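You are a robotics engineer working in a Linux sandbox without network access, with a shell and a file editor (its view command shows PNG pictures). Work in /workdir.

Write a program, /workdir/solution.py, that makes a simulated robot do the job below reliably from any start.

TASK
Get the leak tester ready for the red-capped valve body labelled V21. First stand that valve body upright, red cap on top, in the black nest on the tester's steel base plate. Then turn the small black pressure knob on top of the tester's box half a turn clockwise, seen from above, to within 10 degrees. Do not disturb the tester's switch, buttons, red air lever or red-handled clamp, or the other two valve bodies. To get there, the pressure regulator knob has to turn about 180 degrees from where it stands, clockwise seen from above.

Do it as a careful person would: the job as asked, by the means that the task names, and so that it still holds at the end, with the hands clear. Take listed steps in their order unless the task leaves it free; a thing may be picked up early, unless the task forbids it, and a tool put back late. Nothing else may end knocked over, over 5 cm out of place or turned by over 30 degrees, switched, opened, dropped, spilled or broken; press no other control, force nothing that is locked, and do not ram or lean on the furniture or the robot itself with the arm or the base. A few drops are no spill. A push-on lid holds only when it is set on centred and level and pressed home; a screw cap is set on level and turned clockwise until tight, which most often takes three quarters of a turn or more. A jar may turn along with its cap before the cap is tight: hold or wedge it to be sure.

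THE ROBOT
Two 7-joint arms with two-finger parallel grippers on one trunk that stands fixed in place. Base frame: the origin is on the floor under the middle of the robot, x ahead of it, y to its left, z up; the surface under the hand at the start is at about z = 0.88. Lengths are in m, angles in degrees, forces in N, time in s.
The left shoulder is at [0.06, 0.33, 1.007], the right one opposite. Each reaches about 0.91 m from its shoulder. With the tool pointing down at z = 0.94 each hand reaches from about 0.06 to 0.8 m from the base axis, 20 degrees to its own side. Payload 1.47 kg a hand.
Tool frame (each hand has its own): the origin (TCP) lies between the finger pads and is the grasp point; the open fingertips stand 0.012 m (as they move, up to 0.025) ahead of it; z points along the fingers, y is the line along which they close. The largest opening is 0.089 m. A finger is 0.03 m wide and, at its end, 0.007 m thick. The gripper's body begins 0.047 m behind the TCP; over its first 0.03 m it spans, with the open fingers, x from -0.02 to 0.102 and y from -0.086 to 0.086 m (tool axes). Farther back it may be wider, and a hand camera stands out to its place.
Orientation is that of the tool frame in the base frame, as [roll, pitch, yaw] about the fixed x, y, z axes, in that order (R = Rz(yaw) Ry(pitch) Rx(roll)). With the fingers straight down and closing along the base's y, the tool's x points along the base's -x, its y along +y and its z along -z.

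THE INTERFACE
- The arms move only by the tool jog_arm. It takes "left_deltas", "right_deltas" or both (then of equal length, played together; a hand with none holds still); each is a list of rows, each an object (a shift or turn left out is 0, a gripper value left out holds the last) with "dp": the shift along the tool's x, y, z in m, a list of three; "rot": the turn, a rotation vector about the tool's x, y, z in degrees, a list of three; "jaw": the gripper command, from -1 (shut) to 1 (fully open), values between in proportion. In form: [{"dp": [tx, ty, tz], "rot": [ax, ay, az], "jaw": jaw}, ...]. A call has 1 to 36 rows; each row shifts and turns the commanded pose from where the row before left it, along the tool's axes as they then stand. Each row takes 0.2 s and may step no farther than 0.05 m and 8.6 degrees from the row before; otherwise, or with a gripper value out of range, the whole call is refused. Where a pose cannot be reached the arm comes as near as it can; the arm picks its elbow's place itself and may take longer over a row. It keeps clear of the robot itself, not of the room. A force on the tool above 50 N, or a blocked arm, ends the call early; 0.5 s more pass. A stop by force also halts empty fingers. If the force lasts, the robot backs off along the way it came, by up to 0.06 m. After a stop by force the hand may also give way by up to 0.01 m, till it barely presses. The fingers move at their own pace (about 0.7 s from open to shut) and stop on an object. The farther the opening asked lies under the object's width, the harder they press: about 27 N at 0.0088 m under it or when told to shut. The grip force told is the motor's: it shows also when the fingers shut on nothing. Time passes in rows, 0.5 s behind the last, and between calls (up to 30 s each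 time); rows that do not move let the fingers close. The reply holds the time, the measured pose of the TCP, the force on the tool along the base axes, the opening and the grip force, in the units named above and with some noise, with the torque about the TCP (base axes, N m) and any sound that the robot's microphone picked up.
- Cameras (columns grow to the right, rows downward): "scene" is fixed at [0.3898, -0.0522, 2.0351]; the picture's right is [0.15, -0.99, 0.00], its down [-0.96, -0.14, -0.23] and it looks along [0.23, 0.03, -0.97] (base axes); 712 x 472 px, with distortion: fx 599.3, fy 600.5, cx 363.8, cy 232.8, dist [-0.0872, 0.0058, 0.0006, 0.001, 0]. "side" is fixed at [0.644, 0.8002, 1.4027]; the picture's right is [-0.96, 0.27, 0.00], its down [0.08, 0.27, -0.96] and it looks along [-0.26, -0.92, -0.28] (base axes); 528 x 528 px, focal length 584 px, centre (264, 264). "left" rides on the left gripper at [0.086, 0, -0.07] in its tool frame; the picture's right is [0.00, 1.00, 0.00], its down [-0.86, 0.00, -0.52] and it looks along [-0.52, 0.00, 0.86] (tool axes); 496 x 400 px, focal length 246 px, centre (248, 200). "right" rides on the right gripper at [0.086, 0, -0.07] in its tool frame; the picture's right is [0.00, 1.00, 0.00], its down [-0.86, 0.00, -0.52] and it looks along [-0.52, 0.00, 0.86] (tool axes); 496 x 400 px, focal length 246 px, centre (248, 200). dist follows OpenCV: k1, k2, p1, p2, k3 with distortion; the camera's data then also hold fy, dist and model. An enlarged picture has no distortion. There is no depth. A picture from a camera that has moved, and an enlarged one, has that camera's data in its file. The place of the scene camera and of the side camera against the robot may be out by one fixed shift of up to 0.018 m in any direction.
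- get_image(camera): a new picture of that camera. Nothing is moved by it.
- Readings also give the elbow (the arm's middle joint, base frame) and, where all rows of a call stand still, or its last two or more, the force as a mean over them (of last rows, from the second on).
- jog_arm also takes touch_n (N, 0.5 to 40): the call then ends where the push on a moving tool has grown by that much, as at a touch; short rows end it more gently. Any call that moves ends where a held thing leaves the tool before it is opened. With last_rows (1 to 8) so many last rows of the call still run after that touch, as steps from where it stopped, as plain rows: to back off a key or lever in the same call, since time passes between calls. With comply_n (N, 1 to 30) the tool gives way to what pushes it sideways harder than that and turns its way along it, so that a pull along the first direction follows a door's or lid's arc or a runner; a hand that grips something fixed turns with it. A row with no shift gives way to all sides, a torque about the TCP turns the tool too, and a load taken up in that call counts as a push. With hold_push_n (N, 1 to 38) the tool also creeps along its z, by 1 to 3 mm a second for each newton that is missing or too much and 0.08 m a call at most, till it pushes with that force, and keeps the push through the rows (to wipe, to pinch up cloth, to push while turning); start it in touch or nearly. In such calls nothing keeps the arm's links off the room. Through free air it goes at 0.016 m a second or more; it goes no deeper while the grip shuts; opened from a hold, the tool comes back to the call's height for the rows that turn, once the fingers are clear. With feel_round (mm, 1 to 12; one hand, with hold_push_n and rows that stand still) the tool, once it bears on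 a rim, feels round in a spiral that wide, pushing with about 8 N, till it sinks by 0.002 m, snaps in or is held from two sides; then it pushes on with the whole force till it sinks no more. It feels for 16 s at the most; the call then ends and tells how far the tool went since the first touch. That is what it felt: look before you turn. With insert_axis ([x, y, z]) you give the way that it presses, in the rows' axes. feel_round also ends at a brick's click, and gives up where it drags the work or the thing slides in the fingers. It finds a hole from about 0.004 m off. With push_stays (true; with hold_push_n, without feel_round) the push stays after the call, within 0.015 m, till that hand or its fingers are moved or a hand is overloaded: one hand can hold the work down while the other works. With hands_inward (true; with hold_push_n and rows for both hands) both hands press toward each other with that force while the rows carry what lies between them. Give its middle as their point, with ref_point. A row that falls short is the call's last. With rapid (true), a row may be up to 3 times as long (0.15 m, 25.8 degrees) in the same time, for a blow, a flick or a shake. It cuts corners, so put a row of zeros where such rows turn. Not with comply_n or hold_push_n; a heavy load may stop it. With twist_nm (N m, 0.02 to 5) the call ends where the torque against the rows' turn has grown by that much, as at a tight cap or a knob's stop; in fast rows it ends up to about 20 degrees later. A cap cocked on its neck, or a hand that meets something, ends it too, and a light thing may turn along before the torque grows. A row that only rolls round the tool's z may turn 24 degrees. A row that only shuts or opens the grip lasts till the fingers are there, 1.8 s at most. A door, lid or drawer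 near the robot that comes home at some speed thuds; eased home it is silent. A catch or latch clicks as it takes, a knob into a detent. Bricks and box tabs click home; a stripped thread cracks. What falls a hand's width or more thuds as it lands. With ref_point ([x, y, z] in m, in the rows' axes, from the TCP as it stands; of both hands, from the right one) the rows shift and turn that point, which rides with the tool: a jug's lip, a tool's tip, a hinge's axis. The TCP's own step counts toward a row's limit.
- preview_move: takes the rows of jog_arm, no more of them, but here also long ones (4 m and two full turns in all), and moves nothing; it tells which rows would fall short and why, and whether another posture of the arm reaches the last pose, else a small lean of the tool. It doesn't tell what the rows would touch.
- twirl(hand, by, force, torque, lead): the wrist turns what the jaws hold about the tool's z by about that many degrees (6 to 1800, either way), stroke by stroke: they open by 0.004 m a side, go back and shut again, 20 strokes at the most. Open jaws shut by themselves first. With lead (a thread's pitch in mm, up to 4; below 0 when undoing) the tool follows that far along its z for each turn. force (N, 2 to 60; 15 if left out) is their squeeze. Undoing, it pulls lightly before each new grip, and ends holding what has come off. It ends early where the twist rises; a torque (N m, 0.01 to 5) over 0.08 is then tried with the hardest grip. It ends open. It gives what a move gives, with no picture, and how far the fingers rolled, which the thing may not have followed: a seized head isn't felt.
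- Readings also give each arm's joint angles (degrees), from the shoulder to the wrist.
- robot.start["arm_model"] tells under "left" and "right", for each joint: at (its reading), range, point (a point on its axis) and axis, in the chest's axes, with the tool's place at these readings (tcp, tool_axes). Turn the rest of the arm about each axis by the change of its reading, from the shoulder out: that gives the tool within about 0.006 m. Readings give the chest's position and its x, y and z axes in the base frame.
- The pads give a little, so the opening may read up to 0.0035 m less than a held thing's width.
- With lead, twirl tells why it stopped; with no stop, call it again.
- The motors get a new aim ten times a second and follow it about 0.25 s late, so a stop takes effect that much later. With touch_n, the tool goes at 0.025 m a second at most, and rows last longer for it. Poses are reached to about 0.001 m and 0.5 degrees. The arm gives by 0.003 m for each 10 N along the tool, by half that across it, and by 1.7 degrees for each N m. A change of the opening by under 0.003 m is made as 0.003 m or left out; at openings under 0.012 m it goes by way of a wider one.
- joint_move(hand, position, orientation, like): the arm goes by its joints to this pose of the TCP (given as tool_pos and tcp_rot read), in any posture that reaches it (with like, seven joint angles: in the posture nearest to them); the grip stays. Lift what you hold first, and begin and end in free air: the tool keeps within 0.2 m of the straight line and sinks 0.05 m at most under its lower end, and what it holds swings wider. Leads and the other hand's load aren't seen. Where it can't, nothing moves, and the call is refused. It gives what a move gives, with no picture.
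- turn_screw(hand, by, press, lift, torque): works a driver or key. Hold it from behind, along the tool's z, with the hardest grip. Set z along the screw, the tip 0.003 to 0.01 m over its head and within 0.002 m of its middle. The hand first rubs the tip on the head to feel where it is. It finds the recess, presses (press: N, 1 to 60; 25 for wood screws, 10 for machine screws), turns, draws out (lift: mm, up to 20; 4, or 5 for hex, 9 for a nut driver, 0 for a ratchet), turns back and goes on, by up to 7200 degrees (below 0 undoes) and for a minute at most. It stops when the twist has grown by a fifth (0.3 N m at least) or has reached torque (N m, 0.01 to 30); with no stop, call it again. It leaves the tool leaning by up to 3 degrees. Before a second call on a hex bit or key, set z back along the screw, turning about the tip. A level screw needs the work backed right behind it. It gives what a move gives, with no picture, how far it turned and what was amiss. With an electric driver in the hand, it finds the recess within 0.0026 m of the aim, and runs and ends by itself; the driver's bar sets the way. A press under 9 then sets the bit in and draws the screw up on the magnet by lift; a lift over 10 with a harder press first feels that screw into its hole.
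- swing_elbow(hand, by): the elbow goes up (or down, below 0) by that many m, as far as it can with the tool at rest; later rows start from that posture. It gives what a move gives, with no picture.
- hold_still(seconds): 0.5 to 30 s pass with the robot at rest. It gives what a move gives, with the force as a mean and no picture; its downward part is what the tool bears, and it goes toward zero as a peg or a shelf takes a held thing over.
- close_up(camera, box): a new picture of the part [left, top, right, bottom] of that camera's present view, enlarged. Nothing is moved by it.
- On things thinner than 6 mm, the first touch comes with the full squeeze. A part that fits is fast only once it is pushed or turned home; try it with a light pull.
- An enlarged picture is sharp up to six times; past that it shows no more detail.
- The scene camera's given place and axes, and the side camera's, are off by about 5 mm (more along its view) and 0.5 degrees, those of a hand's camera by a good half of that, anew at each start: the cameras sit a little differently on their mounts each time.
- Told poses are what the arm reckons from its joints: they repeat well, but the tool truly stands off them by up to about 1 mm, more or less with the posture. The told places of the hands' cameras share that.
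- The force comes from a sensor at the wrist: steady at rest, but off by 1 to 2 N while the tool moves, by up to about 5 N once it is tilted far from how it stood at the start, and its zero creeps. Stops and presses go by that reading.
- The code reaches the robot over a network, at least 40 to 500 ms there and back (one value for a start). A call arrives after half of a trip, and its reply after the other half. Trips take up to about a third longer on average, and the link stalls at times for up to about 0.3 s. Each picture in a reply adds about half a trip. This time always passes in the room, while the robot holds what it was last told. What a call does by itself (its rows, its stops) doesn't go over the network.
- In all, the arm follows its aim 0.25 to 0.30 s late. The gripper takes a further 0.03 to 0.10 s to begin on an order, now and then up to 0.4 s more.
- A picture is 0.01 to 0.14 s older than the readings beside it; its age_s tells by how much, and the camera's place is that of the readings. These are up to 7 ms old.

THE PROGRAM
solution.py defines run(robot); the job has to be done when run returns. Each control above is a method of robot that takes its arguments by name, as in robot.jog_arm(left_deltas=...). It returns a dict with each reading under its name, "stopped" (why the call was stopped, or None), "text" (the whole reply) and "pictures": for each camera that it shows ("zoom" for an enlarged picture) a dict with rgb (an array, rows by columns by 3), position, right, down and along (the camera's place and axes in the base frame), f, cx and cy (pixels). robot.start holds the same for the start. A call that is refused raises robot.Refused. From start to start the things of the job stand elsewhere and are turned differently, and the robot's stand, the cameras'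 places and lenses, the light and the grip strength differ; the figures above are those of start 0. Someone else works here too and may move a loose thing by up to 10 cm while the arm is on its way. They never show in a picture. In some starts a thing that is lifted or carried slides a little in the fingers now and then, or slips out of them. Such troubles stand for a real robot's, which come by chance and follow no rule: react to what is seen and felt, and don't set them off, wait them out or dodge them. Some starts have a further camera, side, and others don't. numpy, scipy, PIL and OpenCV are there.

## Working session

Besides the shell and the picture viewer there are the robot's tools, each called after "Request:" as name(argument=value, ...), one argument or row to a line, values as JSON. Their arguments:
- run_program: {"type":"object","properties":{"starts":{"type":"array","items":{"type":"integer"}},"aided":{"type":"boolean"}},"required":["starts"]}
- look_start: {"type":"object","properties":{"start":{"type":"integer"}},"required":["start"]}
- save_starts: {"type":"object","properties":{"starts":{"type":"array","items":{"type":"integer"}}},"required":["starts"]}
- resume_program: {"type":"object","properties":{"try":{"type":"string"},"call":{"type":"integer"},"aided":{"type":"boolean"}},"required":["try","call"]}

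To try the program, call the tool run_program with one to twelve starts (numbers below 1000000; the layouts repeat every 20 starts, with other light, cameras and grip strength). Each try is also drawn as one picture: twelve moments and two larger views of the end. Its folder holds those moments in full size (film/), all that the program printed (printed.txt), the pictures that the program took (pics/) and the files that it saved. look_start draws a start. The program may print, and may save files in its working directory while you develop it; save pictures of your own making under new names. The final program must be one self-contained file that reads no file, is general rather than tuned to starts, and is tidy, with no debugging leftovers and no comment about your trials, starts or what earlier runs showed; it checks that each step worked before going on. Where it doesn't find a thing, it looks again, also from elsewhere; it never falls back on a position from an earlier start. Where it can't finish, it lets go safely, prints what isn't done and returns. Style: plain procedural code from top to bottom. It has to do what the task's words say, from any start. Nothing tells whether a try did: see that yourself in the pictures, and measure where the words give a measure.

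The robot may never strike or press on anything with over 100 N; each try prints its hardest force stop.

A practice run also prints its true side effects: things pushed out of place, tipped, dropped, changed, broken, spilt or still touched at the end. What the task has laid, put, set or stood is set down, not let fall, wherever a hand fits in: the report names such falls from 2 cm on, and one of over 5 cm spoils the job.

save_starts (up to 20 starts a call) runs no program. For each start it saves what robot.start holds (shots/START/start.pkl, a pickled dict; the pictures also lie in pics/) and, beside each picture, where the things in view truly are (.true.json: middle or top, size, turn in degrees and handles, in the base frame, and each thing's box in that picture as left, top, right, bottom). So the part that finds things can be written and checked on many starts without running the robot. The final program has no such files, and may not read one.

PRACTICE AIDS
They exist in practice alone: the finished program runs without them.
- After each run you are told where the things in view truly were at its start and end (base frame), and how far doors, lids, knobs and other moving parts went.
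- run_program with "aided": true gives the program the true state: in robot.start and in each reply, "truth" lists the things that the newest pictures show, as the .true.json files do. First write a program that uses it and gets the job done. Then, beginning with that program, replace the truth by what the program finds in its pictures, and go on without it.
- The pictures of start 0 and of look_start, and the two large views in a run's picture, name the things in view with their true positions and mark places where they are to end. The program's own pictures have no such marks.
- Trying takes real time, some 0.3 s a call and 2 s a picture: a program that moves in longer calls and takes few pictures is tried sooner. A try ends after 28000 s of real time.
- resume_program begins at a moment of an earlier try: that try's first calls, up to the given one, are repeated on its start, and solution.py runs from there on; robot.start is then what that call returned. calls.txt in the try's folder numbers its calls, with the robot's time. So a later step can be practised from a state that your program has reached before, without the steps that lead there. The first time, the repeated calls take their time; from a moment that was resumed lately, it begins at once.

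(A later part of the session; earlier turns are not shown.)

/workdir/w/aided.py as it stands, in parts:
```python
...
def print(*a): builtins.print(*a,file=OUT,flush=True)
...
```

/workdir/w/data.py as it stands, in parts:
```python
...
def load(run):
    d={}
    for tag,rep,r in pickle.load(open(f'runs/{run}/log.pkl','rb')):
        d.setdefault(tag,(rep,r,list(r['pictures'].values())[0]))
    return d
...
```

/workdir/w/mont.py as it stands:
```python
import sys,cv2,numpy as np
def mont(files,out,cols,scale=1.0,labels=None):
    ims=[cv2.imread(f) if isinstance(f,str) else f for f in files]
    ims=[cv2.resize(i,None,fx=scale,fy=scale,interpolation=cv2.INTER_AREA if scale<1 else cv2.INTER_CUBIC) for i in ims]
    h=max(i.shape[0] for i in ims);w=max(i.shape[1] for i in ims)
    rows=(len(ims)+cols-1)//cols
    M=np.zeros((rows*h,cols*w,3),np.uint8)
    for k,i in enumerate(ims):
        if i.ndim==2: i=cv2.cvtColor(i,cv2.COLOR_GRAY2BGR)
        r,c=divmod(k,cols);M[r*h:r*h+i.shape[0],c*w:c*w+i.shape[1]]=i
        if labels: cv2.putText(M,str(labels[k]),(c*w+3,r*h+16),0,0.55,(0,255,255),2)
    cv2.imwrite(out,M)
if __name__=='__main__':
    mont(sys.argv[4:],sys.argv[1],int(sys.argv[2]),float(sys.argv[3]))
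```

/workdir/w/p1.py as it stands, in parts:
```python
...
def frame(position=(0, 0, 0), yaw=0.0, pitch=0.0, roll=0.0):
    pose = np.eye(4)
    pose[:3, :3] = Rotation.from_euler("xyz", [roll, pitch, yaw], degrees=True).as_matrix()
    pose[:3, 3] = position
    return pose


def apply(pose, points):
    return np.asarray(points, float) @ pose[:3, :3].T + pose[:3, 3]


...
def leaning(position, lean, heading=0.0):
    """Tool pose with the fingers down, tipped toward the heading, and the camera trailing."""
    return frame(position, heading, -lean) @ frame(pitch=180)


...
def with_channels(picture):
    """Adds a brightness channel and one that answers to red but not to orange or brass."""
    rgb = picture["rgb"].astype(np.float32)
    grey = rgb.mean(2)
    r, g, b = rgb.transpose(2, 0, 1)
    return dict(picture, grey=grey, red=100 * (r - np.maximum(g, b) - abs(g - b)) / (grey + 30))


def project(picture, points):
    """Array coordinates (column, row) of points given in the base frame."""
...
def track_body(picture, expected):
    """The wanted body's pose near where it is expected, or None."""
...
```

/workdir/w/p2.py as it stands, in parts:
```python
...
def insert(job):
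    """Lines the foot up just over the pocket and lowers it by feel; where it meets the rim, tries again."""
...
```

```bash
cd /workdir; cut -c1-230 runs/006_start2/out.txt | sed 's/seat_body>//; s/run>//' 
```

```text
   2.5 measure_nest>move>jog l [0.3591, 0.1786, 1.1798] [-180.0, 0.0, -179.9] F [0.0, 0.4, 0.2] gap 0.0889 j [36, -23, -7, 104, -3, 99, -150]  
  pic#1 measure_nest>look
   5.7 measure_nest>jog l [0.6031, 0.052, 1.0343] [179.8, 19.9, 177.0] F [0.1, 0.4, 0.1] gap 0.0889 j [35, 12, -6, 97, -10, 54, -149]  
  pic#2 measure_nest>look
     fit finger_outline [602.6, 53.4, 1037.6] ypr[177.0, 19.9, 179.8] 1.00
     calibrate [ 0.6 -1.4  3.3] (0.0s)
  pic#3 measure_nest>look
     find_nest [669.8, 45.5, 902.5] ypr[0.2, 0.0, 0.0] 0.92 (0.1s)
   8.3 measure_nest>move>jog l [0.6501, 0.0449, 0.9724] [-179.9, 20.3, 179.9] F [-0.1, 0.0, 0.5] gap 0.0889 j [34, 23, -6, 92, -9, 47, -147]  
  pic#4 measure_nest>look
     fit nest_outline [670.0, 45.2, 902.6] ypr[0.1, 0.0, 0.0] 0.97
     measure_nest [670.0, 45.2, 902.6] ypr[0.1, 0.0, 0.0] (0.3s)
  12.1 find_body>travel>jog l [0.3604, 0.1744, 1.1814] [179.9, -0.3, 180.0] F [0.3, 0.3, 0.2] gap 0.0889 j [36, -22, -6, 103, -2, 99, -150]  
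  pic#5 find_body>look
     loose_caps [[742.0, 235.0, 948.0], [650.0, 226.0, 948.0], [554.0, 231.0, 948.0]] (0.0s)
  15.0 inspect_cap>travel>jog l [0.5137, 0.2304, 1.0478] [-179.6, 20.0, -179.7] F [0.3, 0.5, 0.1] gap 0.0889 j [31, -18, -15, 128, -12, 51, -158]  
  pic#6 find_body>inspect_cap>look
     loose_caps [[744.0, 236.0, 948.0], [652.0, 226.0, 948.0], [556.0, 230.0, 948.0]] (0.1s)
  pic#7 find_body>inspect_cap>look
     body_under_cap [555.2, 230.7, 879.1] ypr[4.4, 0.5, 0.3] 1 TRUE err [ 1.5  0.5 -1.4] yaw 4.0 tilt 0 (0.1s)
     choose_lean 20.0 (0.0s)
  17.6 pick_up>jog l [0.5361, 0.2305, 0.9869] [180.0, 20.1, -175.6] F [-0.1, 0.1, 0.4] gap 0.0889 j [30, -10, -16, 131, -14, 41, -152]  
  pic#8 pick_up>look
     track_body [555.4, 230.6, 879.2] ypr[4.4, 0.1, 0.4] TRUE err [ 1.5  0.4 -1.3] yaw 4.0 tilt 0 (0.0s)
  19.3 pick_up>set_opening l [0.5361, 0.2305, 0.9871] [180.0, 20.1, -175.6] F [-0.1, 0.1, 0.2] gap 0.0601 j [30, -10, -16, 131, -14, 41, -152]  
  25.1 pick_up>move>jog l [0.5553, 0.2312, 0.9225] [180.0, 20.1, -175.6] F [0.0, 0.1, 0.6] gap 0.0601 j [29, -1, -17, 133, -12, 30, -153]  
  pic#9 pick_up>look
     track_body [555.2, 230.5, 879.0] ypr[4.4, 0.7, 0.1] TRUE err [ 1.6  0.4 -1.5] yaw 4.0 tilt 0 (0.0s)
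  26.8 pick_up>set_opening l [0.5554, 0.231, 0.9226] [179.9, 20.1, -175.7] F [0.3, -0.2, 0.8] gap 0.0378 j [29, -1, -17, 133, -12, 30, -153]  
  pic#10 pick_up>measure_grip>look
     track_body [555.1, 230.7, 879.0] ypr[4.5, 0.7, 0.1] TRUE err [ 1.5  0.7 -1.5] yaw 4.0 tilt 0 (0.0s)
     measure_grip tool in body [-0.2  0.4 43.6] lean 20.8 (0.0s)
     plan_carry [[555, 231, 896], [574, 200, 946], [593, 169, 946], [613, 138, 910], [632, 107, 928], [651, 76, 928], [670, 45, 928]] (0.0s)
  30.0 carry>move>jog l [0.5552, 0.2317, 0.9395] [179.8, 20.6, -175.7] F [-0.2, 0.6, -3.4] gap 0.0378 j [29, -3, -16, 132, -14, 32, -153]  
  pic#11 carry>measure_grip>look
     track_body [554.9, 231.6, 896.0] ypr[4.8, -0.1, 0.4] TRUE err [ 0.9  0.4 -0.5] yaw 4.0 tilt 1 (0.0s)
     measure_grip tool in body [ 0.4  0.4 43.5] lean 20.5 (0.0s)
  33.3 carry>move>jog l [0.6035, 0.1536, 0.9537] [-179.6, 20.5, -177.3] F [0.0, 0.1, -3.3] gap 0.0378 j [32, 8, -12, 116, -9, 37, -151]  
  pic#12 carry>measure_grip>look
     track_body [603.2, 153.3, 910.7] ypr[3.2, -0.1, -0.2] TRUE err [ 1.1  0.4 -0.8] yaw 3.0 tilt 1 (0.0s)
     measure_grip tool in body [ 0.4  0.2 43. ] lean 20.4 (0.0s)
  36.6 carry>move>jog l [0.6698, 0.0456, 0.9736] [-179.7, 20.2, 179.4] F [1.8, 1.1, 1.7] gap 0.0378 j [33, 27, -8, 87, -7, 49, -150]  
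  pic#13 carry>measure_grip>look
     track_body None  (0.0s)
  37.9 let_go>set_opening l [0.6698, 0.0456, 0.9736] [-179.7, 20.2, 179.5] F [2.2, 0.7, 2.6] gap 0.0378 j [33, 27, -8, 87, -7, 49, -150]  
  41.5 let_go>release>set_opening l [0.669, 0.0454, 0.9735] [-179.7, 20.0, 179.5] F [0.2, 0.3, 0.0] gap 0.0597 j [33, 27, -8, 86, -7, 49, -150]  
  45.2 let_go>release>jog l [0.6495, 0.0451, 1.0365] [-179.5, 20.3, 179.5] F [-0.1, 0.6, 0.3] gap 0.0597 j [34, 21, -7, 84, -8, 56, -149]  
  46.6 let_go>release>set_opening l [0.6495, 0.0451, 1.0365] [-179.5, 20.3, 179.5] F [0.1, 0.6, 0.1] gap 0.0889 j [34, 21, -7, 84, -8, 56, -149]  
  51.0 find_body>travel>jog l [0.3601, 0.1746, 1.1807] [179.9, -0.1, 179.9] F [0.4, 0.3, 0.2] gap 0.0889 j [36, -23, -6, 104, -2, 99, -150]  
  pic#14 find_body>look
     loose_caps [[743.0, 235.0, 948.0], [699.0, 34.0, 948.0], [650.0, 227.0, 948.0]] (0.1s)
  54.4 inspect_cap>travel>jog l [0.6098, 0.2273, 1.0485] [179.8, 20.0, 179.8] F [0.0, 0.6, -0.1] gap 0.0889 j [29, 1, -17, 109, -5, 51, -166]  
  pic#15 find_body>inspect_cap>look
     loose_caps [[746.0, 235.0, 948.0], [705.0, -0.0, 948.0], [652.0, 226.0, 948.0]] (0.1s)
  pic#16 find_body>inspect_cap>look
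     body_under_cap [650.2, 225.6, 879.2] ypr[-6.6, 0.5, 0.2] 2 TRUE err [ 1.5  0.5 -1.3] yaw -7.0 tilt 0 (0.1s)
  57.5 inspect_cap>travel>jog l [0.6592, 0.0341, 1.0484] [-179.9, 20.3, -179.9] F [-0.1, 0.3, 0.2] gap 0.0889 j [36, 25, -9, 77, -6, 60, -149]  
  pic#17 find_body>inspect_cap>look
     loose_caps [[744.0, 233.0, 948.0], [693.0, 49.0, 948.0]] (0.1s)
  pic#18 find_body>inspect_cap>look
     body_under_cap [651.6, 46.0, 908.0] ypr[0.8, 10.0, 0.5] 1 TRUE err [ 1.7  0.8 -1.1] yaw 0.0 tilt 10 (1.0s)
     choose_lean 20.0 (0.0s)
  61.1 pick_up>jog l [0.6389, 0.0459, 1.0157] [179.5, 9.8, -179.4] F [0.0, 0.1, -0.1] gap 0.0889 j [33, 28, -8, 74, -2, 70, -152]  
  pic#19 pick_up>look
     track_body [651.3, 46.1, 908.1] ypr[0.8, 9.7, 0.6] TRUE err [ 1.3  0.8 -0.9] yaw 0.0 tilt 10 (0.0s)
  62.8 pick_up>set_opening l [0.6389, 0.0458, 1.0157] [179.5, 9.8, -179.4] F [0.1, 0.0, 0.0] gap 0.0597 j [33, 28, -8, 74, -2, 70, -152]  
  68.6 pick_up>move>jog l [0.6583, 0.046, 0.9507] [179.7, 10.1, -179.4] F [-0.4, 0.3, 0.3] gap 0.0597 j [34, 32, -9, 78, 0, 61, -153]  
  pic#20 pick_up>look
     track_body [651.3, 45.5, 908.0] ypr[0.5, 10.4, 0.2] TRUE err [ 1.7  0.4 -1. ] yaw 0.0 tilt 10 (0.0s)
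  70.3 pick_up>set_opening l [0.6581, 0.0455, 0.9507] [179.3, 10.4, -179.5] F [-0.4, -0.4, 0.2] gap 0.0378 j [34, 32, -9, 78, 0, 61, -153]  
  pic#21 pick_up>measure_grip>look
     track_body [651.3, 46.0, 907.8] ypr[0.7, 10.3, 0.3] TRUE err [ 1.7  0.9 -1.2] yaw 0.0 tilt 10 (0.0s)
     measure_grip tool in body [-0.9 -0.2 43.4] lean 20.7 (0.0s)
     plan_carry [[651, 46, 928], [670, 45, 928]] (0.0s)
  73.7 carry>move>jog l [0.6508, 0.0461, 0.9711] [179.7, 20.5, -179.4] F [-0.1, 0.4, -3.3] gap 0.0378 j [38, 24, -12, 92, -7, 47, -147]  
  pic#22 carry>measure_grip>look
     track_body [651.8, 45.9, 927.7] ypr[0.3, 0.4, -0.2] TRUE err [ 2.   0.  -1.8] yaw 0.0 tilt 1 (0.0s)
     measure_grip tool in body [-1.3  0.  43.4] lean 20.9 (0.0s)
  75.9 carry>move>jog l [0.6685, 0.0448, 0.9716] [179.5, 21.2, -179.5] F [-0.5, 0.2, -3.2] gap 0.0378 j [37, 27, -12, 88, -7, 48, -148]  
  pic#23 carry>measure_grip>look
     track_body [670.3, 45.2, 928.0] ypr[0.5, -0.5, 0.1] TRUE err [ 2.   0.1 -1.5] yaw 0.0 tilt 1 (0.0s)
     measure_grip tool in body [-1.4 -0.3 43.6] lean 20.7 (0.0s)
  78.3 insert>move>jog l [0.669, 0.0449, 0.96] [179.6, 20.4, -179.9] F [0.0, 0.4, -3.2] gap 0.0378 j [36, 28, -11, 88, -6, 47, -149]  
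  pic#24 insert>measure_grip>look
     track_body [669.9, 44.6, 916.3] ypr[-0.4, 0.4, -0.2] TRUE err [ 1.2 -0.3 -1.2] yaw 0.0 tilt 0 (0.0s)
     measure_grip tool in body [-1.2  0.1 43.7] lean 20.8 (0.0s)
     fit nest_outline [670.0, 45.2, 902.6] ypr[0.2, 0.0, 0.0] 0.73
  80.3 insert>move>jog l [0.6688, 0.0456, 0.9594] [179.4, 21.0, -179.5] F [0.1, 0.4, -3.3] gap 0.0378 j [37, 27, -11, 88, -7, 46, -148]  
  82.6 insert>lower_till_touch>jog l [0.6691, 0.0449, 0.9469] [179.4, 21.0, -179.5] F [0.2, 0.1, -1.4] gap 0.0378 j [37, 28, -11, 89, -7, 45, -147] stopped in row 8 (left hand): the force on the tool changed by as much as was aske
  pic#25 insert>measure_grip>look
     track_body [670.4, 45.1, 903.0] ypr[0.6, 0.0, 0.1] TRUE err [ 1.4  0.  -1.5] yaw 0.0 tilt 1 (0.0s)
     measure_grip tool in body [-1.3 -0.1 43.9] lean 21.1 (0.0s)
  85.6 release>set_opening l [0.6691, 0.0449, 0.9469] [179.4, 21.0, -179.5] F [-0.4, 0.4, 0.2] gap 0.0597 j [37, 28, -11, 89, -7, 45, -147]  
  89.2 release>jog l [0.649, 0.0449, 1.0116] [179.4, 21.0, -179.5] F [-0.1, 0.4, 0.6] gap 0.0597 j [37, 22, -10, 88, -8, 53, -147]  
  90.6 release>set_opening l [0.649, 0.0449, 1.0116] [179.4, 21.0, -179.5] F [0.0, 0.3, 0.6] gap 0.0889 j [37, 22, -10, 88, -8, 53, -147]  
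  93.3 body_is_in_nest>travel>jog l [0.6501, 0.0446, 1.0128] [-179.9, 20.0, -179.8] F [0.0, 0.1, 0.4] gap 0.0889 j [36, 22, -10, 87, -7, 54, -149]  
  pic#26 body_is_in_nest>look
     track_body [670.3, 45.5, 903.3] ypr[0.9, 0.4, 0.3] TRUE err [ 1.5  0.3 -1.2] yaw 0.0 tilt 0 (0.0s)
  97.1 travel>jog l [0.3594, 0.256, 1.1801] [179.9, -0.1, 180.0] F [0.0, 0.0, 0.1] gap 0.0889 j [34, -29, -13, 108, -6, 101, -158]  
 100.6 run>turn_knob r [0.4496, -0.2701, 1.2498] [-180.0, -19.8, 18.3] F [0.0, 0.4, -0.3] gap 0.0889 j [20, -25, -9, 100, -1, 85, -7]  
  pic#27 turn_knob>look
 105.2 turn_knob>jog r [0.7056, -0.1169, 1.2022] [179.9, -38.1, 18.4] F [0.2, 0.1, -0.8] gap 0.0889 j [22, 14, -5, 76, 2, 51, -1]  
  pic#28 turn_knob>look
     fit finger_outline [702.9, -118.1, 1201.7] ypr[18.4, -38.1, 179.9] 1.00
     calibrate [ 2.6 -0.3  1.4] (0.0s)
 107.0 turn_knob>measure_knob>jog r [0.7046, -0.1164, 1.2022] [179.9, -38.1, 18.4] F [0.1, 0.0, -0.6] gap 0.0889 j [23, 14, -5, 77, 2, 51, -1]  
  pic#29 turn_knob>measure_knob>look
     find_knob [748.7, -102.3, 1083.1] ypr[135.3, 0.0, 0.0] TRUE err [ 0.7 -0.3  1.1] now 0.0 sum 135.3 (0.0s)
 109.6 stroke_knob>move>jog r [0.7457, -0.105, 1.1462] [-179.9, -38.3, 40.6] F [-0.1, 0.6, -0.3] gap 0.0889 j [12, 25, 3, 69, 19, 52, -34]  
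 112.3 stroke_knob>move>jog r [0.7453, -0.1043, 1.1148] [179.9, -37.8, 40.8] F [-0.3, 0.2, -0.2] gap 0.0889 j [12, 25, 3, 75, 20, 48, -35]  
 113.7 turn_knob>stroke_knob>set_opening r [0.7455, -0.1044, 1.1148] [179.9, -37.8, 40.7] F [0.4, 0.0, -0.3] gap 0.0398 j [12, 25, 3, 75, 20, 48, -35]  
 118.3 turn_knob>stroke_knob>jog r [0.7445, -0.1018, 1.1147] [-179.4, -37.7, -4.3] F [0.2, -0.3, 1.9] gap 0.0398 j [35, 26, -18, 75, -10, 46, 30]  
 119.7 stroke_knob>release_knob>set_opening r [0.7445, -0.1018, 1.1133] [-179.7, -38.1, -4.1] F [0.1, 0.2, -0.1] gap 0.0663 j [36, 25, -18, 76, -11, 46, 31]  
 122.8 stroke_knob>release_knob>jog r [0.7445, -0.1021, 1.1462] [-179.7, -38.1, -4.1] F [0.1, 0.4, -0.3] gap 0.0663 j [35, 26, -18, 70, -10, 51, 29]  
 125.0 turn_knob>measure_knob>jog r [0.7045, -0.1167, 1.2041] [-179.9, -37.9, 18.1] F [0.0, 0.0, -0.2] gap 0.0663 j [26, 15, -10, 76, 4, 52, -2]  
  pic#30 turn_knob>measure_knob>look
     find_knob [748.7, -102.3, 1083.3] ypr[91.4, 0.0, 0.0] TRUE err [ 0.7 -0.3  1.3] now 44.4 sum 135.8 (0.0s)
 127.5 stroke_knob>move>jog r [0.7458, -0.1053, 1.146] [179.8, -37.9, 41.1] F [-0.3, 0.0, -0.4] gap 0.0663 j [15, 26, -1, 68, 21, 53, -35]  
 130.2 stroke_knob>move>jog r [0.7453, -0.1044, 1.1145] [-179.9, -37.8, 41.2] F [-0.3, 0.8, -0.3] gap 0.0663 j [17, 25, -4, 74, 24, 49, -38]  
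 131.6 turn_knob>stroke_knob>set_opening r [0.7455, -0.1046, 1.1146] [-180.0, -37.8, 41.2] F [0.2, 0.6, -0.2] gap 0.0398 j [17, 25, -4, 74, 24, 49, -38]  
 136.2 turn_knob>stroke_knob>jog r [0.7446, -0.1017, 1.1143] [-179.4, -37.9, -4.3] F [-0.9, 3.7, -0.1] gap 0.0398 j [40, 26, -25, 76, -6, 45, 28]  
 137.6 stroke_knob>release_knob>set_opening r [0.7446, -0.1025, 1.114] [180.0, -37.7, -4.4] F [-0.4, -0.2, 0.1] gap 0.0663 j [41, 26, -25, 75, -6, 46, 28]  
 140.6 stroke_knob>release_knob>jog r [0.7444, -0.1024, 1.1456] [180.0, -37.7, -4.4] F [-0.8, 0.4, -0.4] gap 0.0663 j [40, 27, -25, 69, -5, 52, 27]  
 142.8 turn_knob>measure_knob>jog r [0.704, -0.1176, 1.2047] [179.9, -38.1, 18.6] F [-0.5, 0.5, 0.1] gap 0.0663 j [32, 15, -16, 76, 6, 51, -4]  
  pic#31 turn_knob>measure_knob>look
     find_knob [748.8, -102.4, 1082.9] ypr[46.0, 0.0, 0.0] TRUE err [ 0.8 -0.4  0.9] now 89.6 sum 135.6 (0.0s)
 145.3 stroke_knob>move>jog r [0.7458, -0.1047, 1.1463] [-179.8, -38.3, 41.0] F [-0.2, 0.4, -0.1] gap 0.0663 j [19, 26, -8, 68, 25, 54, -37]  
 148.1 stroke_knob>move>jog r [0.7457, -0.1052, 1.1138] [-180.0, -37.9, 41.1] F [-0.5, 0.2, -0.1] gap 0.0663 j [19, 25, -7, 74, 26, 49, -39]  
 149.4 turn_knob>stroke_knob>set_opening r [0.7455, -0.1044, 1.1136] [-179.9, -37.9, 41.1] F [-1.6, 1.4, 0.0] gap 0.0382 j [19, 25, -7, 74, 26, 49, -39]  
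 154.1 turn_knob>stroke_knob>jog r [0.7446, -0.1014, 1.114] [-179.7, -37.9, -4.9] F [-1.2, 4.7, -0.2] gap 0.0382 j [46, 28, -32, 75, -1, 46, 27]  
 155.9 stroke_knob>release_knob>set_opening r [0.7446, -0.1016, 1.1141] [-179.8, -37.9, -5.1] F [-0.1, 0.8, 0.0] gap 0.0659 j [46, 28, -32, 75, -2, 46, 27]  
 158.9 stroke_knob>release_knob>jog r [0.7441, -0.1021, 1.1457] [179.9, -38.3, -4.3] F [-0.8, 0.3, 0.1] gap 0.0659 j [45, 28, -32, 70, -1, 50, 25]  
 161.1 turn_knob>measure_knob>jog r [0.7047, -0.1173, 1.2046] [-179.9, -37.8, 18.1] F [0.1, 0.5, -0.2] gap 0.0659 j [37, 16, -24, 76, 9, 52, -5]  
  pic#32 turn_knob>measure_knob>look
     find_knob [748.7, -102.0, 1083.3] ypr[-2.1, 0.0, 0.0] TRUE err [ 0.7 -0.   1.3] now 137.3 sum 135.2 (0.0s)
 163.6 stroke_knob>move>jog r [0.7459, -0.1051, 1.1464] [179.9, -38.1, 39.5] F [-0.2, 0.4, 0.0] gap 0.0659 j [24, 26, -14, 69, 28, 54, -36]  
 166.4 stroke_knob>move>jog r [0.7456, -0.1042, 1.1143] [179.9, -38.1, 39.5] F [-0.2, 0.4, 0.1] gap 0.0659 j [24, 25, -14, 75, 28, 48, -38]  
 167.8 turn_knob>stroke_knob>set_opening r [0.7452, -0.1043, 1.1147] [179.8, -38.1, 39.5] F [1.3, -1.0, 0.5] gap 0.0386 j [25, 25, -14, 75, 28, 48, -38]  
 172.3 turn_knob>stroke_knob>jog r [0.7443, -0.1017, 1.1147] [-179.6, -38.0, -3.1] F [0.6, -1.0, 2.4] gap 0.0382 j [49, 28, -37, 76, 4, 45, 22]  
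 173.5 stroke_knob>release_knob>set_opening r [0.7447, -0.1017, 1.1142] [179.8, -37.8, -2.7] F [-0.2, 0.5, -0.1] gap 0.0663 j [49, 28, -37, 76, 4, 45, 22]  
 176.6 stroke_knob>release_knob>jog r [0.7446, -0.1013, 1.1461] [179.8, -37.8, -2.7] F [0.0, 0.1, -0.3] gap 0.0663 j [47, 29, -36, 69, 4, 51, 21]  
 178.8 turn_knob>measure_knob>jog r [0.704, -0.1177, 1.2047] [-179.7, -38.0, 18.4] F [0.0, 0.4, 0.0] gap 0.0663 j [41, 16, -29, 76, 12, 52, -6]  
  pic#33 turn_knob>measure_knob>look
     find_knob [749.0, -102.2, 1083.1] ypr[-43.1, 0.0, 0.0] TRUE err [ 1.  -0.2  1.1] now 177.8 sum 134.7 (0.0s)
 182.1 turn_knob>jog r [0.4503, -0.2702, 1.2493] [179.9, -20.1, 18.5] F [-0.1, 0.9, 0.0] gap 0.0663 j [43, -28, -23, 100, -11, 86, 1]  
 185.5 body_is_in_nest>travel>jog l [0.6504, 0.0449, 1.0125] [-180.0, 20.1, -179.8] F [-0.1, 0.1, -0.1] gap 0.0889 j [36, 22, -9, 87, -7, 54, -148]  
  pic#34 body_is_in_nest>look
     track_body [670.4, 45.5, 903.2] ypr[0.9, 0.4, 0.4] TRUE err [ 1.6  0.3 -1.3] yaw 0.0 tilt 0 (0.0s)
 189.0 travel>jog l [0.3603, 0.1757, 1.1801] [-180.0, 0.1, -179.9] F [0.1, 0.4, 0.1] gap 0.0889 j [39, -23, -8, 104, -3, 99, -149]  
```

```bash
cd /workdir; grep -E "^    |stopped" runs/006_start0/out.txt | cut -c1-200
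```

```text
     fit finger_outline [536.8, 6.0, 1032.6] ypr[-179.9, 20.0, 179.9] 1.00
     calibrate [-0.6 -0.5 -1.3] (0.0s)
     find_nest [619.9, -5.0, 903.1] ypr[0.4, 0.0, 0.0] 0.94 (0.1s)
     fit nest_outline [620.0, -5.2, 903.4] ypr[0.3, 0.0, 0.0] 0.97
     measure_nest [620.0, -5.2, 903.4] ypr[0.3, 0.0, 0.0] (0.3s)
     loose_caps [[586.0, 150.0, 948.0], [493.0, 140.0, 948.0], [395.0, 145.0, 948.0]] (0.1s)
     loose_caps [[584.0, 150.0, 948.0], [494.0, 140.0, 948.0], [398.0, 144.0, 948.0]] (0.1s)
     body_under_cap [397.7, 144.5, 879.7] ypr[4.6, 0.6, 0.1] 1 TRUE err [ 1.1 -0.6 -0.8] yaw 4.0 tilt 0 (0.1s)
     choose_lean 20.0 (0.0s)
     track_body [398.4, 144.7, 880.3] ypr[4.4, 0.1, -0.1] TRUE err [ 1.4 -0.2 -0.2] yaw 4.0 tilt 0 (0.0s)
     track_body [398.4, 144.9, 878.4] ypr[4.3, 2.3, -0.1] TRUE err [ 2.8  0.  -2.1] yaw 4.0 tilt 0 (0.0s)
     track_body [398.2, 144.2, 878.6] ypr[4.0, 2.1, -0.3] TRUE err [ 2.5  0.4 -2. ] yaw 4.0 tilt 0 (0.0s)
     measure_grip tool in body [-0.4  0.1 45.6] lean 22.2 (0.0s)
     plan_carry [[398, 144, 896], [398, 107, 896], [398, 69, 896], [398, 32, 896], [398, -5, 896], [435, -5, 896], [472, -5, 896], [509, -5, 910], [546, -5, 928], [583, -5, 928], [620, -5, 928]] (0.0s
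     track_body [397.8, 144.7, 895.2] ypr[4.3, 1.4, 0.0] TRUE err [ 2.7 -0.2 -2.3] yaw 4.0 tilt 2 (0.0s)
     measure_grip tool in body [-1.9  0.1 46.8] lean 23.4 (0.0s)
     track_body [398.1, 35.3, 882.2] ypr[5.1, 0.5, 5.3] TRUE err [1.7 0.  0.5] yaw 5.0 tilt 6 (0.0s)
     measure_grip tool in body [-2.9  2.2 61.1] lean 24.4 (0.0s)
     track_body [490.4, -4.5, 893.9] ypr[2.0, 0.1, 0.3] TRUE err [0.5 0.4 0.4] yaw 1.0 tilt 0 (0.0s)
     measure_grip tool in body [-2.2  2.1 61. ] lean 24.0 (0.0s)
     track_body [620.0, -4.9, 928.7] ypr[0.2, -0.4, 0.6] TRUE err [0.8 0.8 0.2] yaw -1.0 tilt 1 (0.0s)
     measure_grip tool in body [-2.6  2.  60.8] lean 23.8 (0.0s)
     bare_spot [439.7, 53.8, 880.0] ypr[0.3, 0.0, 0.0] (0.1s)
     plan_carry [[620, -5, 928], [584, 7, 928], [548, 19, 928], [512, 30, 910], [476, 42, 896], [440, 54, 896]] (0.0s)
     track_body [620.1, -5.3, 928.5] ypr[0.2, 0.2, -0.1] TRUE err [1.2 0.8 0. ] yaw -1.0 tilt 1 (0.0s)
     measure_grip tool in body [-2.2  2.  60.8] lean 23.8 (0.0s)
     track_body [566.2, 12.9, 928.3] ypr[0.3, 0.0, -0.3] TRUE err [1.2 1.  0.8] yaw -1.0 tilt 1 (0.0s)
     measure_grip tool in body [-2.8  2.1 61.1] lean 24.0 (0.0s)
     track_body [439.4, 53.2, 896.0] ypr[0.0, -0.0, -0.4] TRUE err [1.4 0.4 0.5] yaw -1.0 tilt 1 (0.0s)
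     measure_grip tool in body [-2.4  1.9 60.9] lean 23.9 (0.0s)
  42.3 put_aside>lower_till_touch>jog l [0.4372, 0.0553, 0.9416] [-174.2, 24.0, 179.8] F [0.2, 1.3, -2.6] gap 0.0388 j [7, -14, 32, 142, -6, 27, -137] stopped in row 8 (left hand): the force on the to
     loose_caps [[586.0, 150.0, 948.0], [493.0, 140.0, 948.0], [438.0, 53.0, 948.0]] (0.1s)
     loose_caps [[586.0, 150.0, 948.0], [492.0, 139.0, 948.0], [440.0, 52.0, 948.0]] (0.1s)
     body_under_cap [439.4, 52.7, 879.0] ypr[-0.2, 0.8, 0.0] 1 TRUE err [ 0.9 -0.3 -1.5] yaw -1.0 tilt 0 (0.1s)
     choose_lean 20.0 (0.0s)
     track_body [439.8, 52.9, 879.8] ypr[-0.2, 0.4, -0.0] TRUE err [ 1.  -0.1 -0.7] yaw -1.0 tilt 0 (0.0s)
     track_body [439.8, 53.1, 878.4] ypr[-0.4, 2.4, -0.0] TRUE err [ 2.2  0.1 -2.1] yaw -1.0 tilt 0 (0.0s)
     track_body [439.5, 52.1, 878.4] ypr[-0.3, 2.5, -0.5] TRUE err [ 2.   0.3 -2.2] yaw 0.0 tilt 0 (0.0s)
     measure_grip tool in body [-1.5  0.3 45.6] lean 22.6 (0.0s)
     plan_carry [[439, 52, 896], [476, 41, 896], [512, 29, 910], [548, 18, 928], [584, 6, 928], [620, -5, 928]] (0.0s)
     track_body [440.4, 53.3, 895.0] ypr[-0.0, 0.6, 0.3] TRUE err [ 2.8  0.1 -2.5] yaw 0.0 tilt 3 (0.0s)
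     measure_grip tool in body [-2.4 -0.1 46.2] lean 23.1 (0.0s)
     track_body [493.6, 35.3, 909.7] ypr[-0.3, 0.6, 0.1] TRUE err [ 3.9  0.2 -2.8] yaw -1.0 tilt 3 (0.0s)
     measure_grip tool in body [-3.1 -0.1 46.9] lean 23.7 (0.0s)
     track_body [620.7, -5.7, 927.8] ypr[-0.4, -0.1, -0.2] TRUE err [ 4.7  0.5 -2.7] yaw 0.0 tilt 4 (0.0s)
     measure_grip tool in body [-3.6  0.  47. ] lean 23.8 (0.0s)
     track_body [620.1, -5.4, 917.6] ypr[0.6, -0.0, -0.2] TRUE err [ 4.1  0.7 -2.9] yaw 1.0 tilt 4 (0.0s)
     measure_grip tool in body [-3.2  0.2 46.9] lean 23.9 (0.0s)
     fit nest_outline [620.1, -5.1, 903.6] ypr[0.3, 0.0, 0.0] 0.52
  76.2 insert>lower_till_touch>jog l [0.6165, -0.0058, 0.9582] [179.7, 23.7, -179.7] F [0.8, 1.2, -2.3] gap 0.038 j [9, 25, 31, 95, -36, 49, -123] stopped in row 4 (left hand): the force on the tool c
     track_body [620.1, -5.3, 911.6] ypr[0.5, 0.5, -0.1] TRUE err [ 4.3  0.8 -2.9] yaw 0.0 tilt 3 (0.0s)
     measure_grip tool in body [-3.7 -0.2 46.6] lean 24.2 (0.0s)
     track_body [620.0, -5.4, 916.5] ypr[0.4, -0.1, 0.0] TRUE err [ 3.9  0.6 -3. ] yaw 0.0 tilt 4 (0.0s)
     measure_grip tool in body [-3.   0.2 46.9] lean 24.1 (0.0s)
     fit nest_outline [620.0, -5.0, 903.4] ypr[0.3, 0.0, 0.0] 0.55
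  82.3 insert>lower_till_touch>jog l [0.6173, -0.0047, 0.9497] [-179.9, 24.1, -179.5] F [-0.2, 0.7, -2.9] gap 0.038 j [9, 26, 30, 96, -37, 47, -122] stopped in row 7 (left hand): the force on the tool
     track_body [620.8, -4.8, 902.7] ypr[0.0, 0.3, -0.1] TRUE err [ 4.   0.3 -2.8] yaw 0.0 tilt 4 (0.0s)
     measure_grip tool in body [-3.7 -0.  47. ] lean 24.4 (0.0s)
     track_body [619.8, -4.4, 904.0] ypr[0.3, 0.5, 0.2] TRUE err [ 1.2  0.5 -0.5] yaw 0.0 tilt 0 (0.0s)
     fit finger_outline [651.9, -163.8, 1207.1] ypr[15.5, -37.8, 180.0] 1.00
     calibrate [-1.4  1.4  5.2] (0.0s)
     find_knob [697.3, -152.7, 1081.6] ypr[134.9, 0.0, 0.0] TRUE err [-0.7 -0.7 -0.4] now 0.0 sum 134.9 (0.0s)
     find_knob [697.4, -152.5, 1081.2] ypr[90.3, 0.0, 0.0] TRUE err [-0.6 -0.5 -0.8] now 44.7 sum 135.0 (0.0s)
     find_knob [697.4, -152.4, 1081.5] ypr[45.1, 0.0, 0.0] TRUE err [-0.6 -0.4 -0.5] now 90.0 sum 135.1 (0.0s)
     find_knob [697.3, -152.8, 1081.8] ypr[-0.8, 0.0, 0.0] TRUE err [-0.7 -0.8 -0.2] now 135.8 sum 135.0 (0.0s)
     find_knob [697.4, -152.4, 1081.6] ypr[-43.6, 0.0, 0.0] TRUE err [-0.6 -0.4 -0.4] now 178.5 sum 134.9 (0.0s)
     track_body [619.8, -4.7, 904.2] ypr[0.2, 0.6, 0.2] TRUE err [ 1.2  0.2 -0.3] yaw 0.0 tilt 0 (0.0s)
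```

```bash
cd /workdir; cat > w/dl.py <<'E'
import sys,pickle,re;sys.path.insert(0,'w')
import numpy as np,cv2
from mont import mont
import p1
from p1 import *
np.set_printoptions(precision=1,suppress=True,linewidth=190)
def L(run): return pickle.load(open(f'runs/{run}/log.pkl','rb'))
def shift(run,k=0):
    m=re.findall(r'calibrate \[(.*?)\]',open(f'runs/{run}/out.txt').read());return np.array(m[k].split(),float)/1000
def toolp(rd,hand='left'):
    r,p,y=rd[hand+'_tcp_rot'];return frame(rd[hand+'_tool_pos'],y,p,r)
def P(log,i,c):
    who,rd,r=log[i];p=list(r['pictures'].values())[0]
    return with_channels(dict(p,position=p['position']+toolp(rd)[:3,:3]@c))
def truth(log,i,near):
    T=[t for t in log[i][2]['truth'] if 'valve body' in t['name']]
    return min(T,key=lambda t:norm(t['centre']-near)) if T else None
def draw(p,pose=None,outline=None,s=2,gamma=0.6):
    im=(255*(p['rgb'][...,::-1]/255.)**gamma).astype(np.uint8);im=cv2.resize(im,None,fx=s,fy=s,interpolation=cv2.INTER_CUBIC)
    if pose is not None:
        e=(outline or p1.body_outline)(apply(inv(pose),p['position']))
        for a,b in zip(project(p,apply(pose,e[:,:3])),project(p,apply(pose,e[:,3:6]))):
            a,b=a+(b-a)*.2,a+(b-a)*.8
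            cv2.line(im,tuple(np.round(((a+.5)*s-.5)*16).astype(int)),tuple(np.round(((b+.5)*s-.5)*16).astype(int)),(0,255,0),1,cv2.LINE_AA,4)
    return im
def sh(P,ref=np.zeros(3)):
    if P is None: return 'None'
    return f'{(P[:3,3]-ref)*1000} {Rotation.from_matrix(P[:3,:3]).as_euler("xyz",degrees=True)[::-1]}'
E
python3 - <<'E'
import sys;sys.path.insert(0,'w')
from dl import *
l=L('006_start0');c=shift('006_start0');ims=[]
for i in (10,12):
    p=P(l,i,c);e=toolp(l[i][1])@inv(leaning((0,0,.043),20));b=track_body(p,e);print(sh(b));ims.append(draw(p,b))
l=L('006_start2');c=shift('006_start2')
for i in (12,13):
    p=P(l,i,c);e=toolp(l[i][1])@inv(leaning((0,0,.043),20));b=track_body(p,e);print(sh(b),truth(l,i,e[:3,3]));ims.append(draw(p,b))
mont(ims,'w/m.png',2,1)
E
```

```text
[398.2 144.2 878.6] [ 4.   2.1 -0.3]
[398.   35.3 882.2] [5.1 0.6 5.3]
[603.2 153.3 910.7] [ 3.1 -0.2 -0.2] {'name': 'dispensing valve body', 'centre': [0.602, 0.153, 0.947], 'size': [0.038, 0.061, 0.071], 'yaw': -87.0, 'tilt': 1, 'foot_top_z': [0.911, 0.983]}
None {'name': 'dispensing valve body', 'centre': [0.657, 0.045, 0.948], 'size': [0.038, 0.061, 0.071], 'yaw': -91.0, 'tilt': 0, 'foot_top_z': [0.913, 0.984]}
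```

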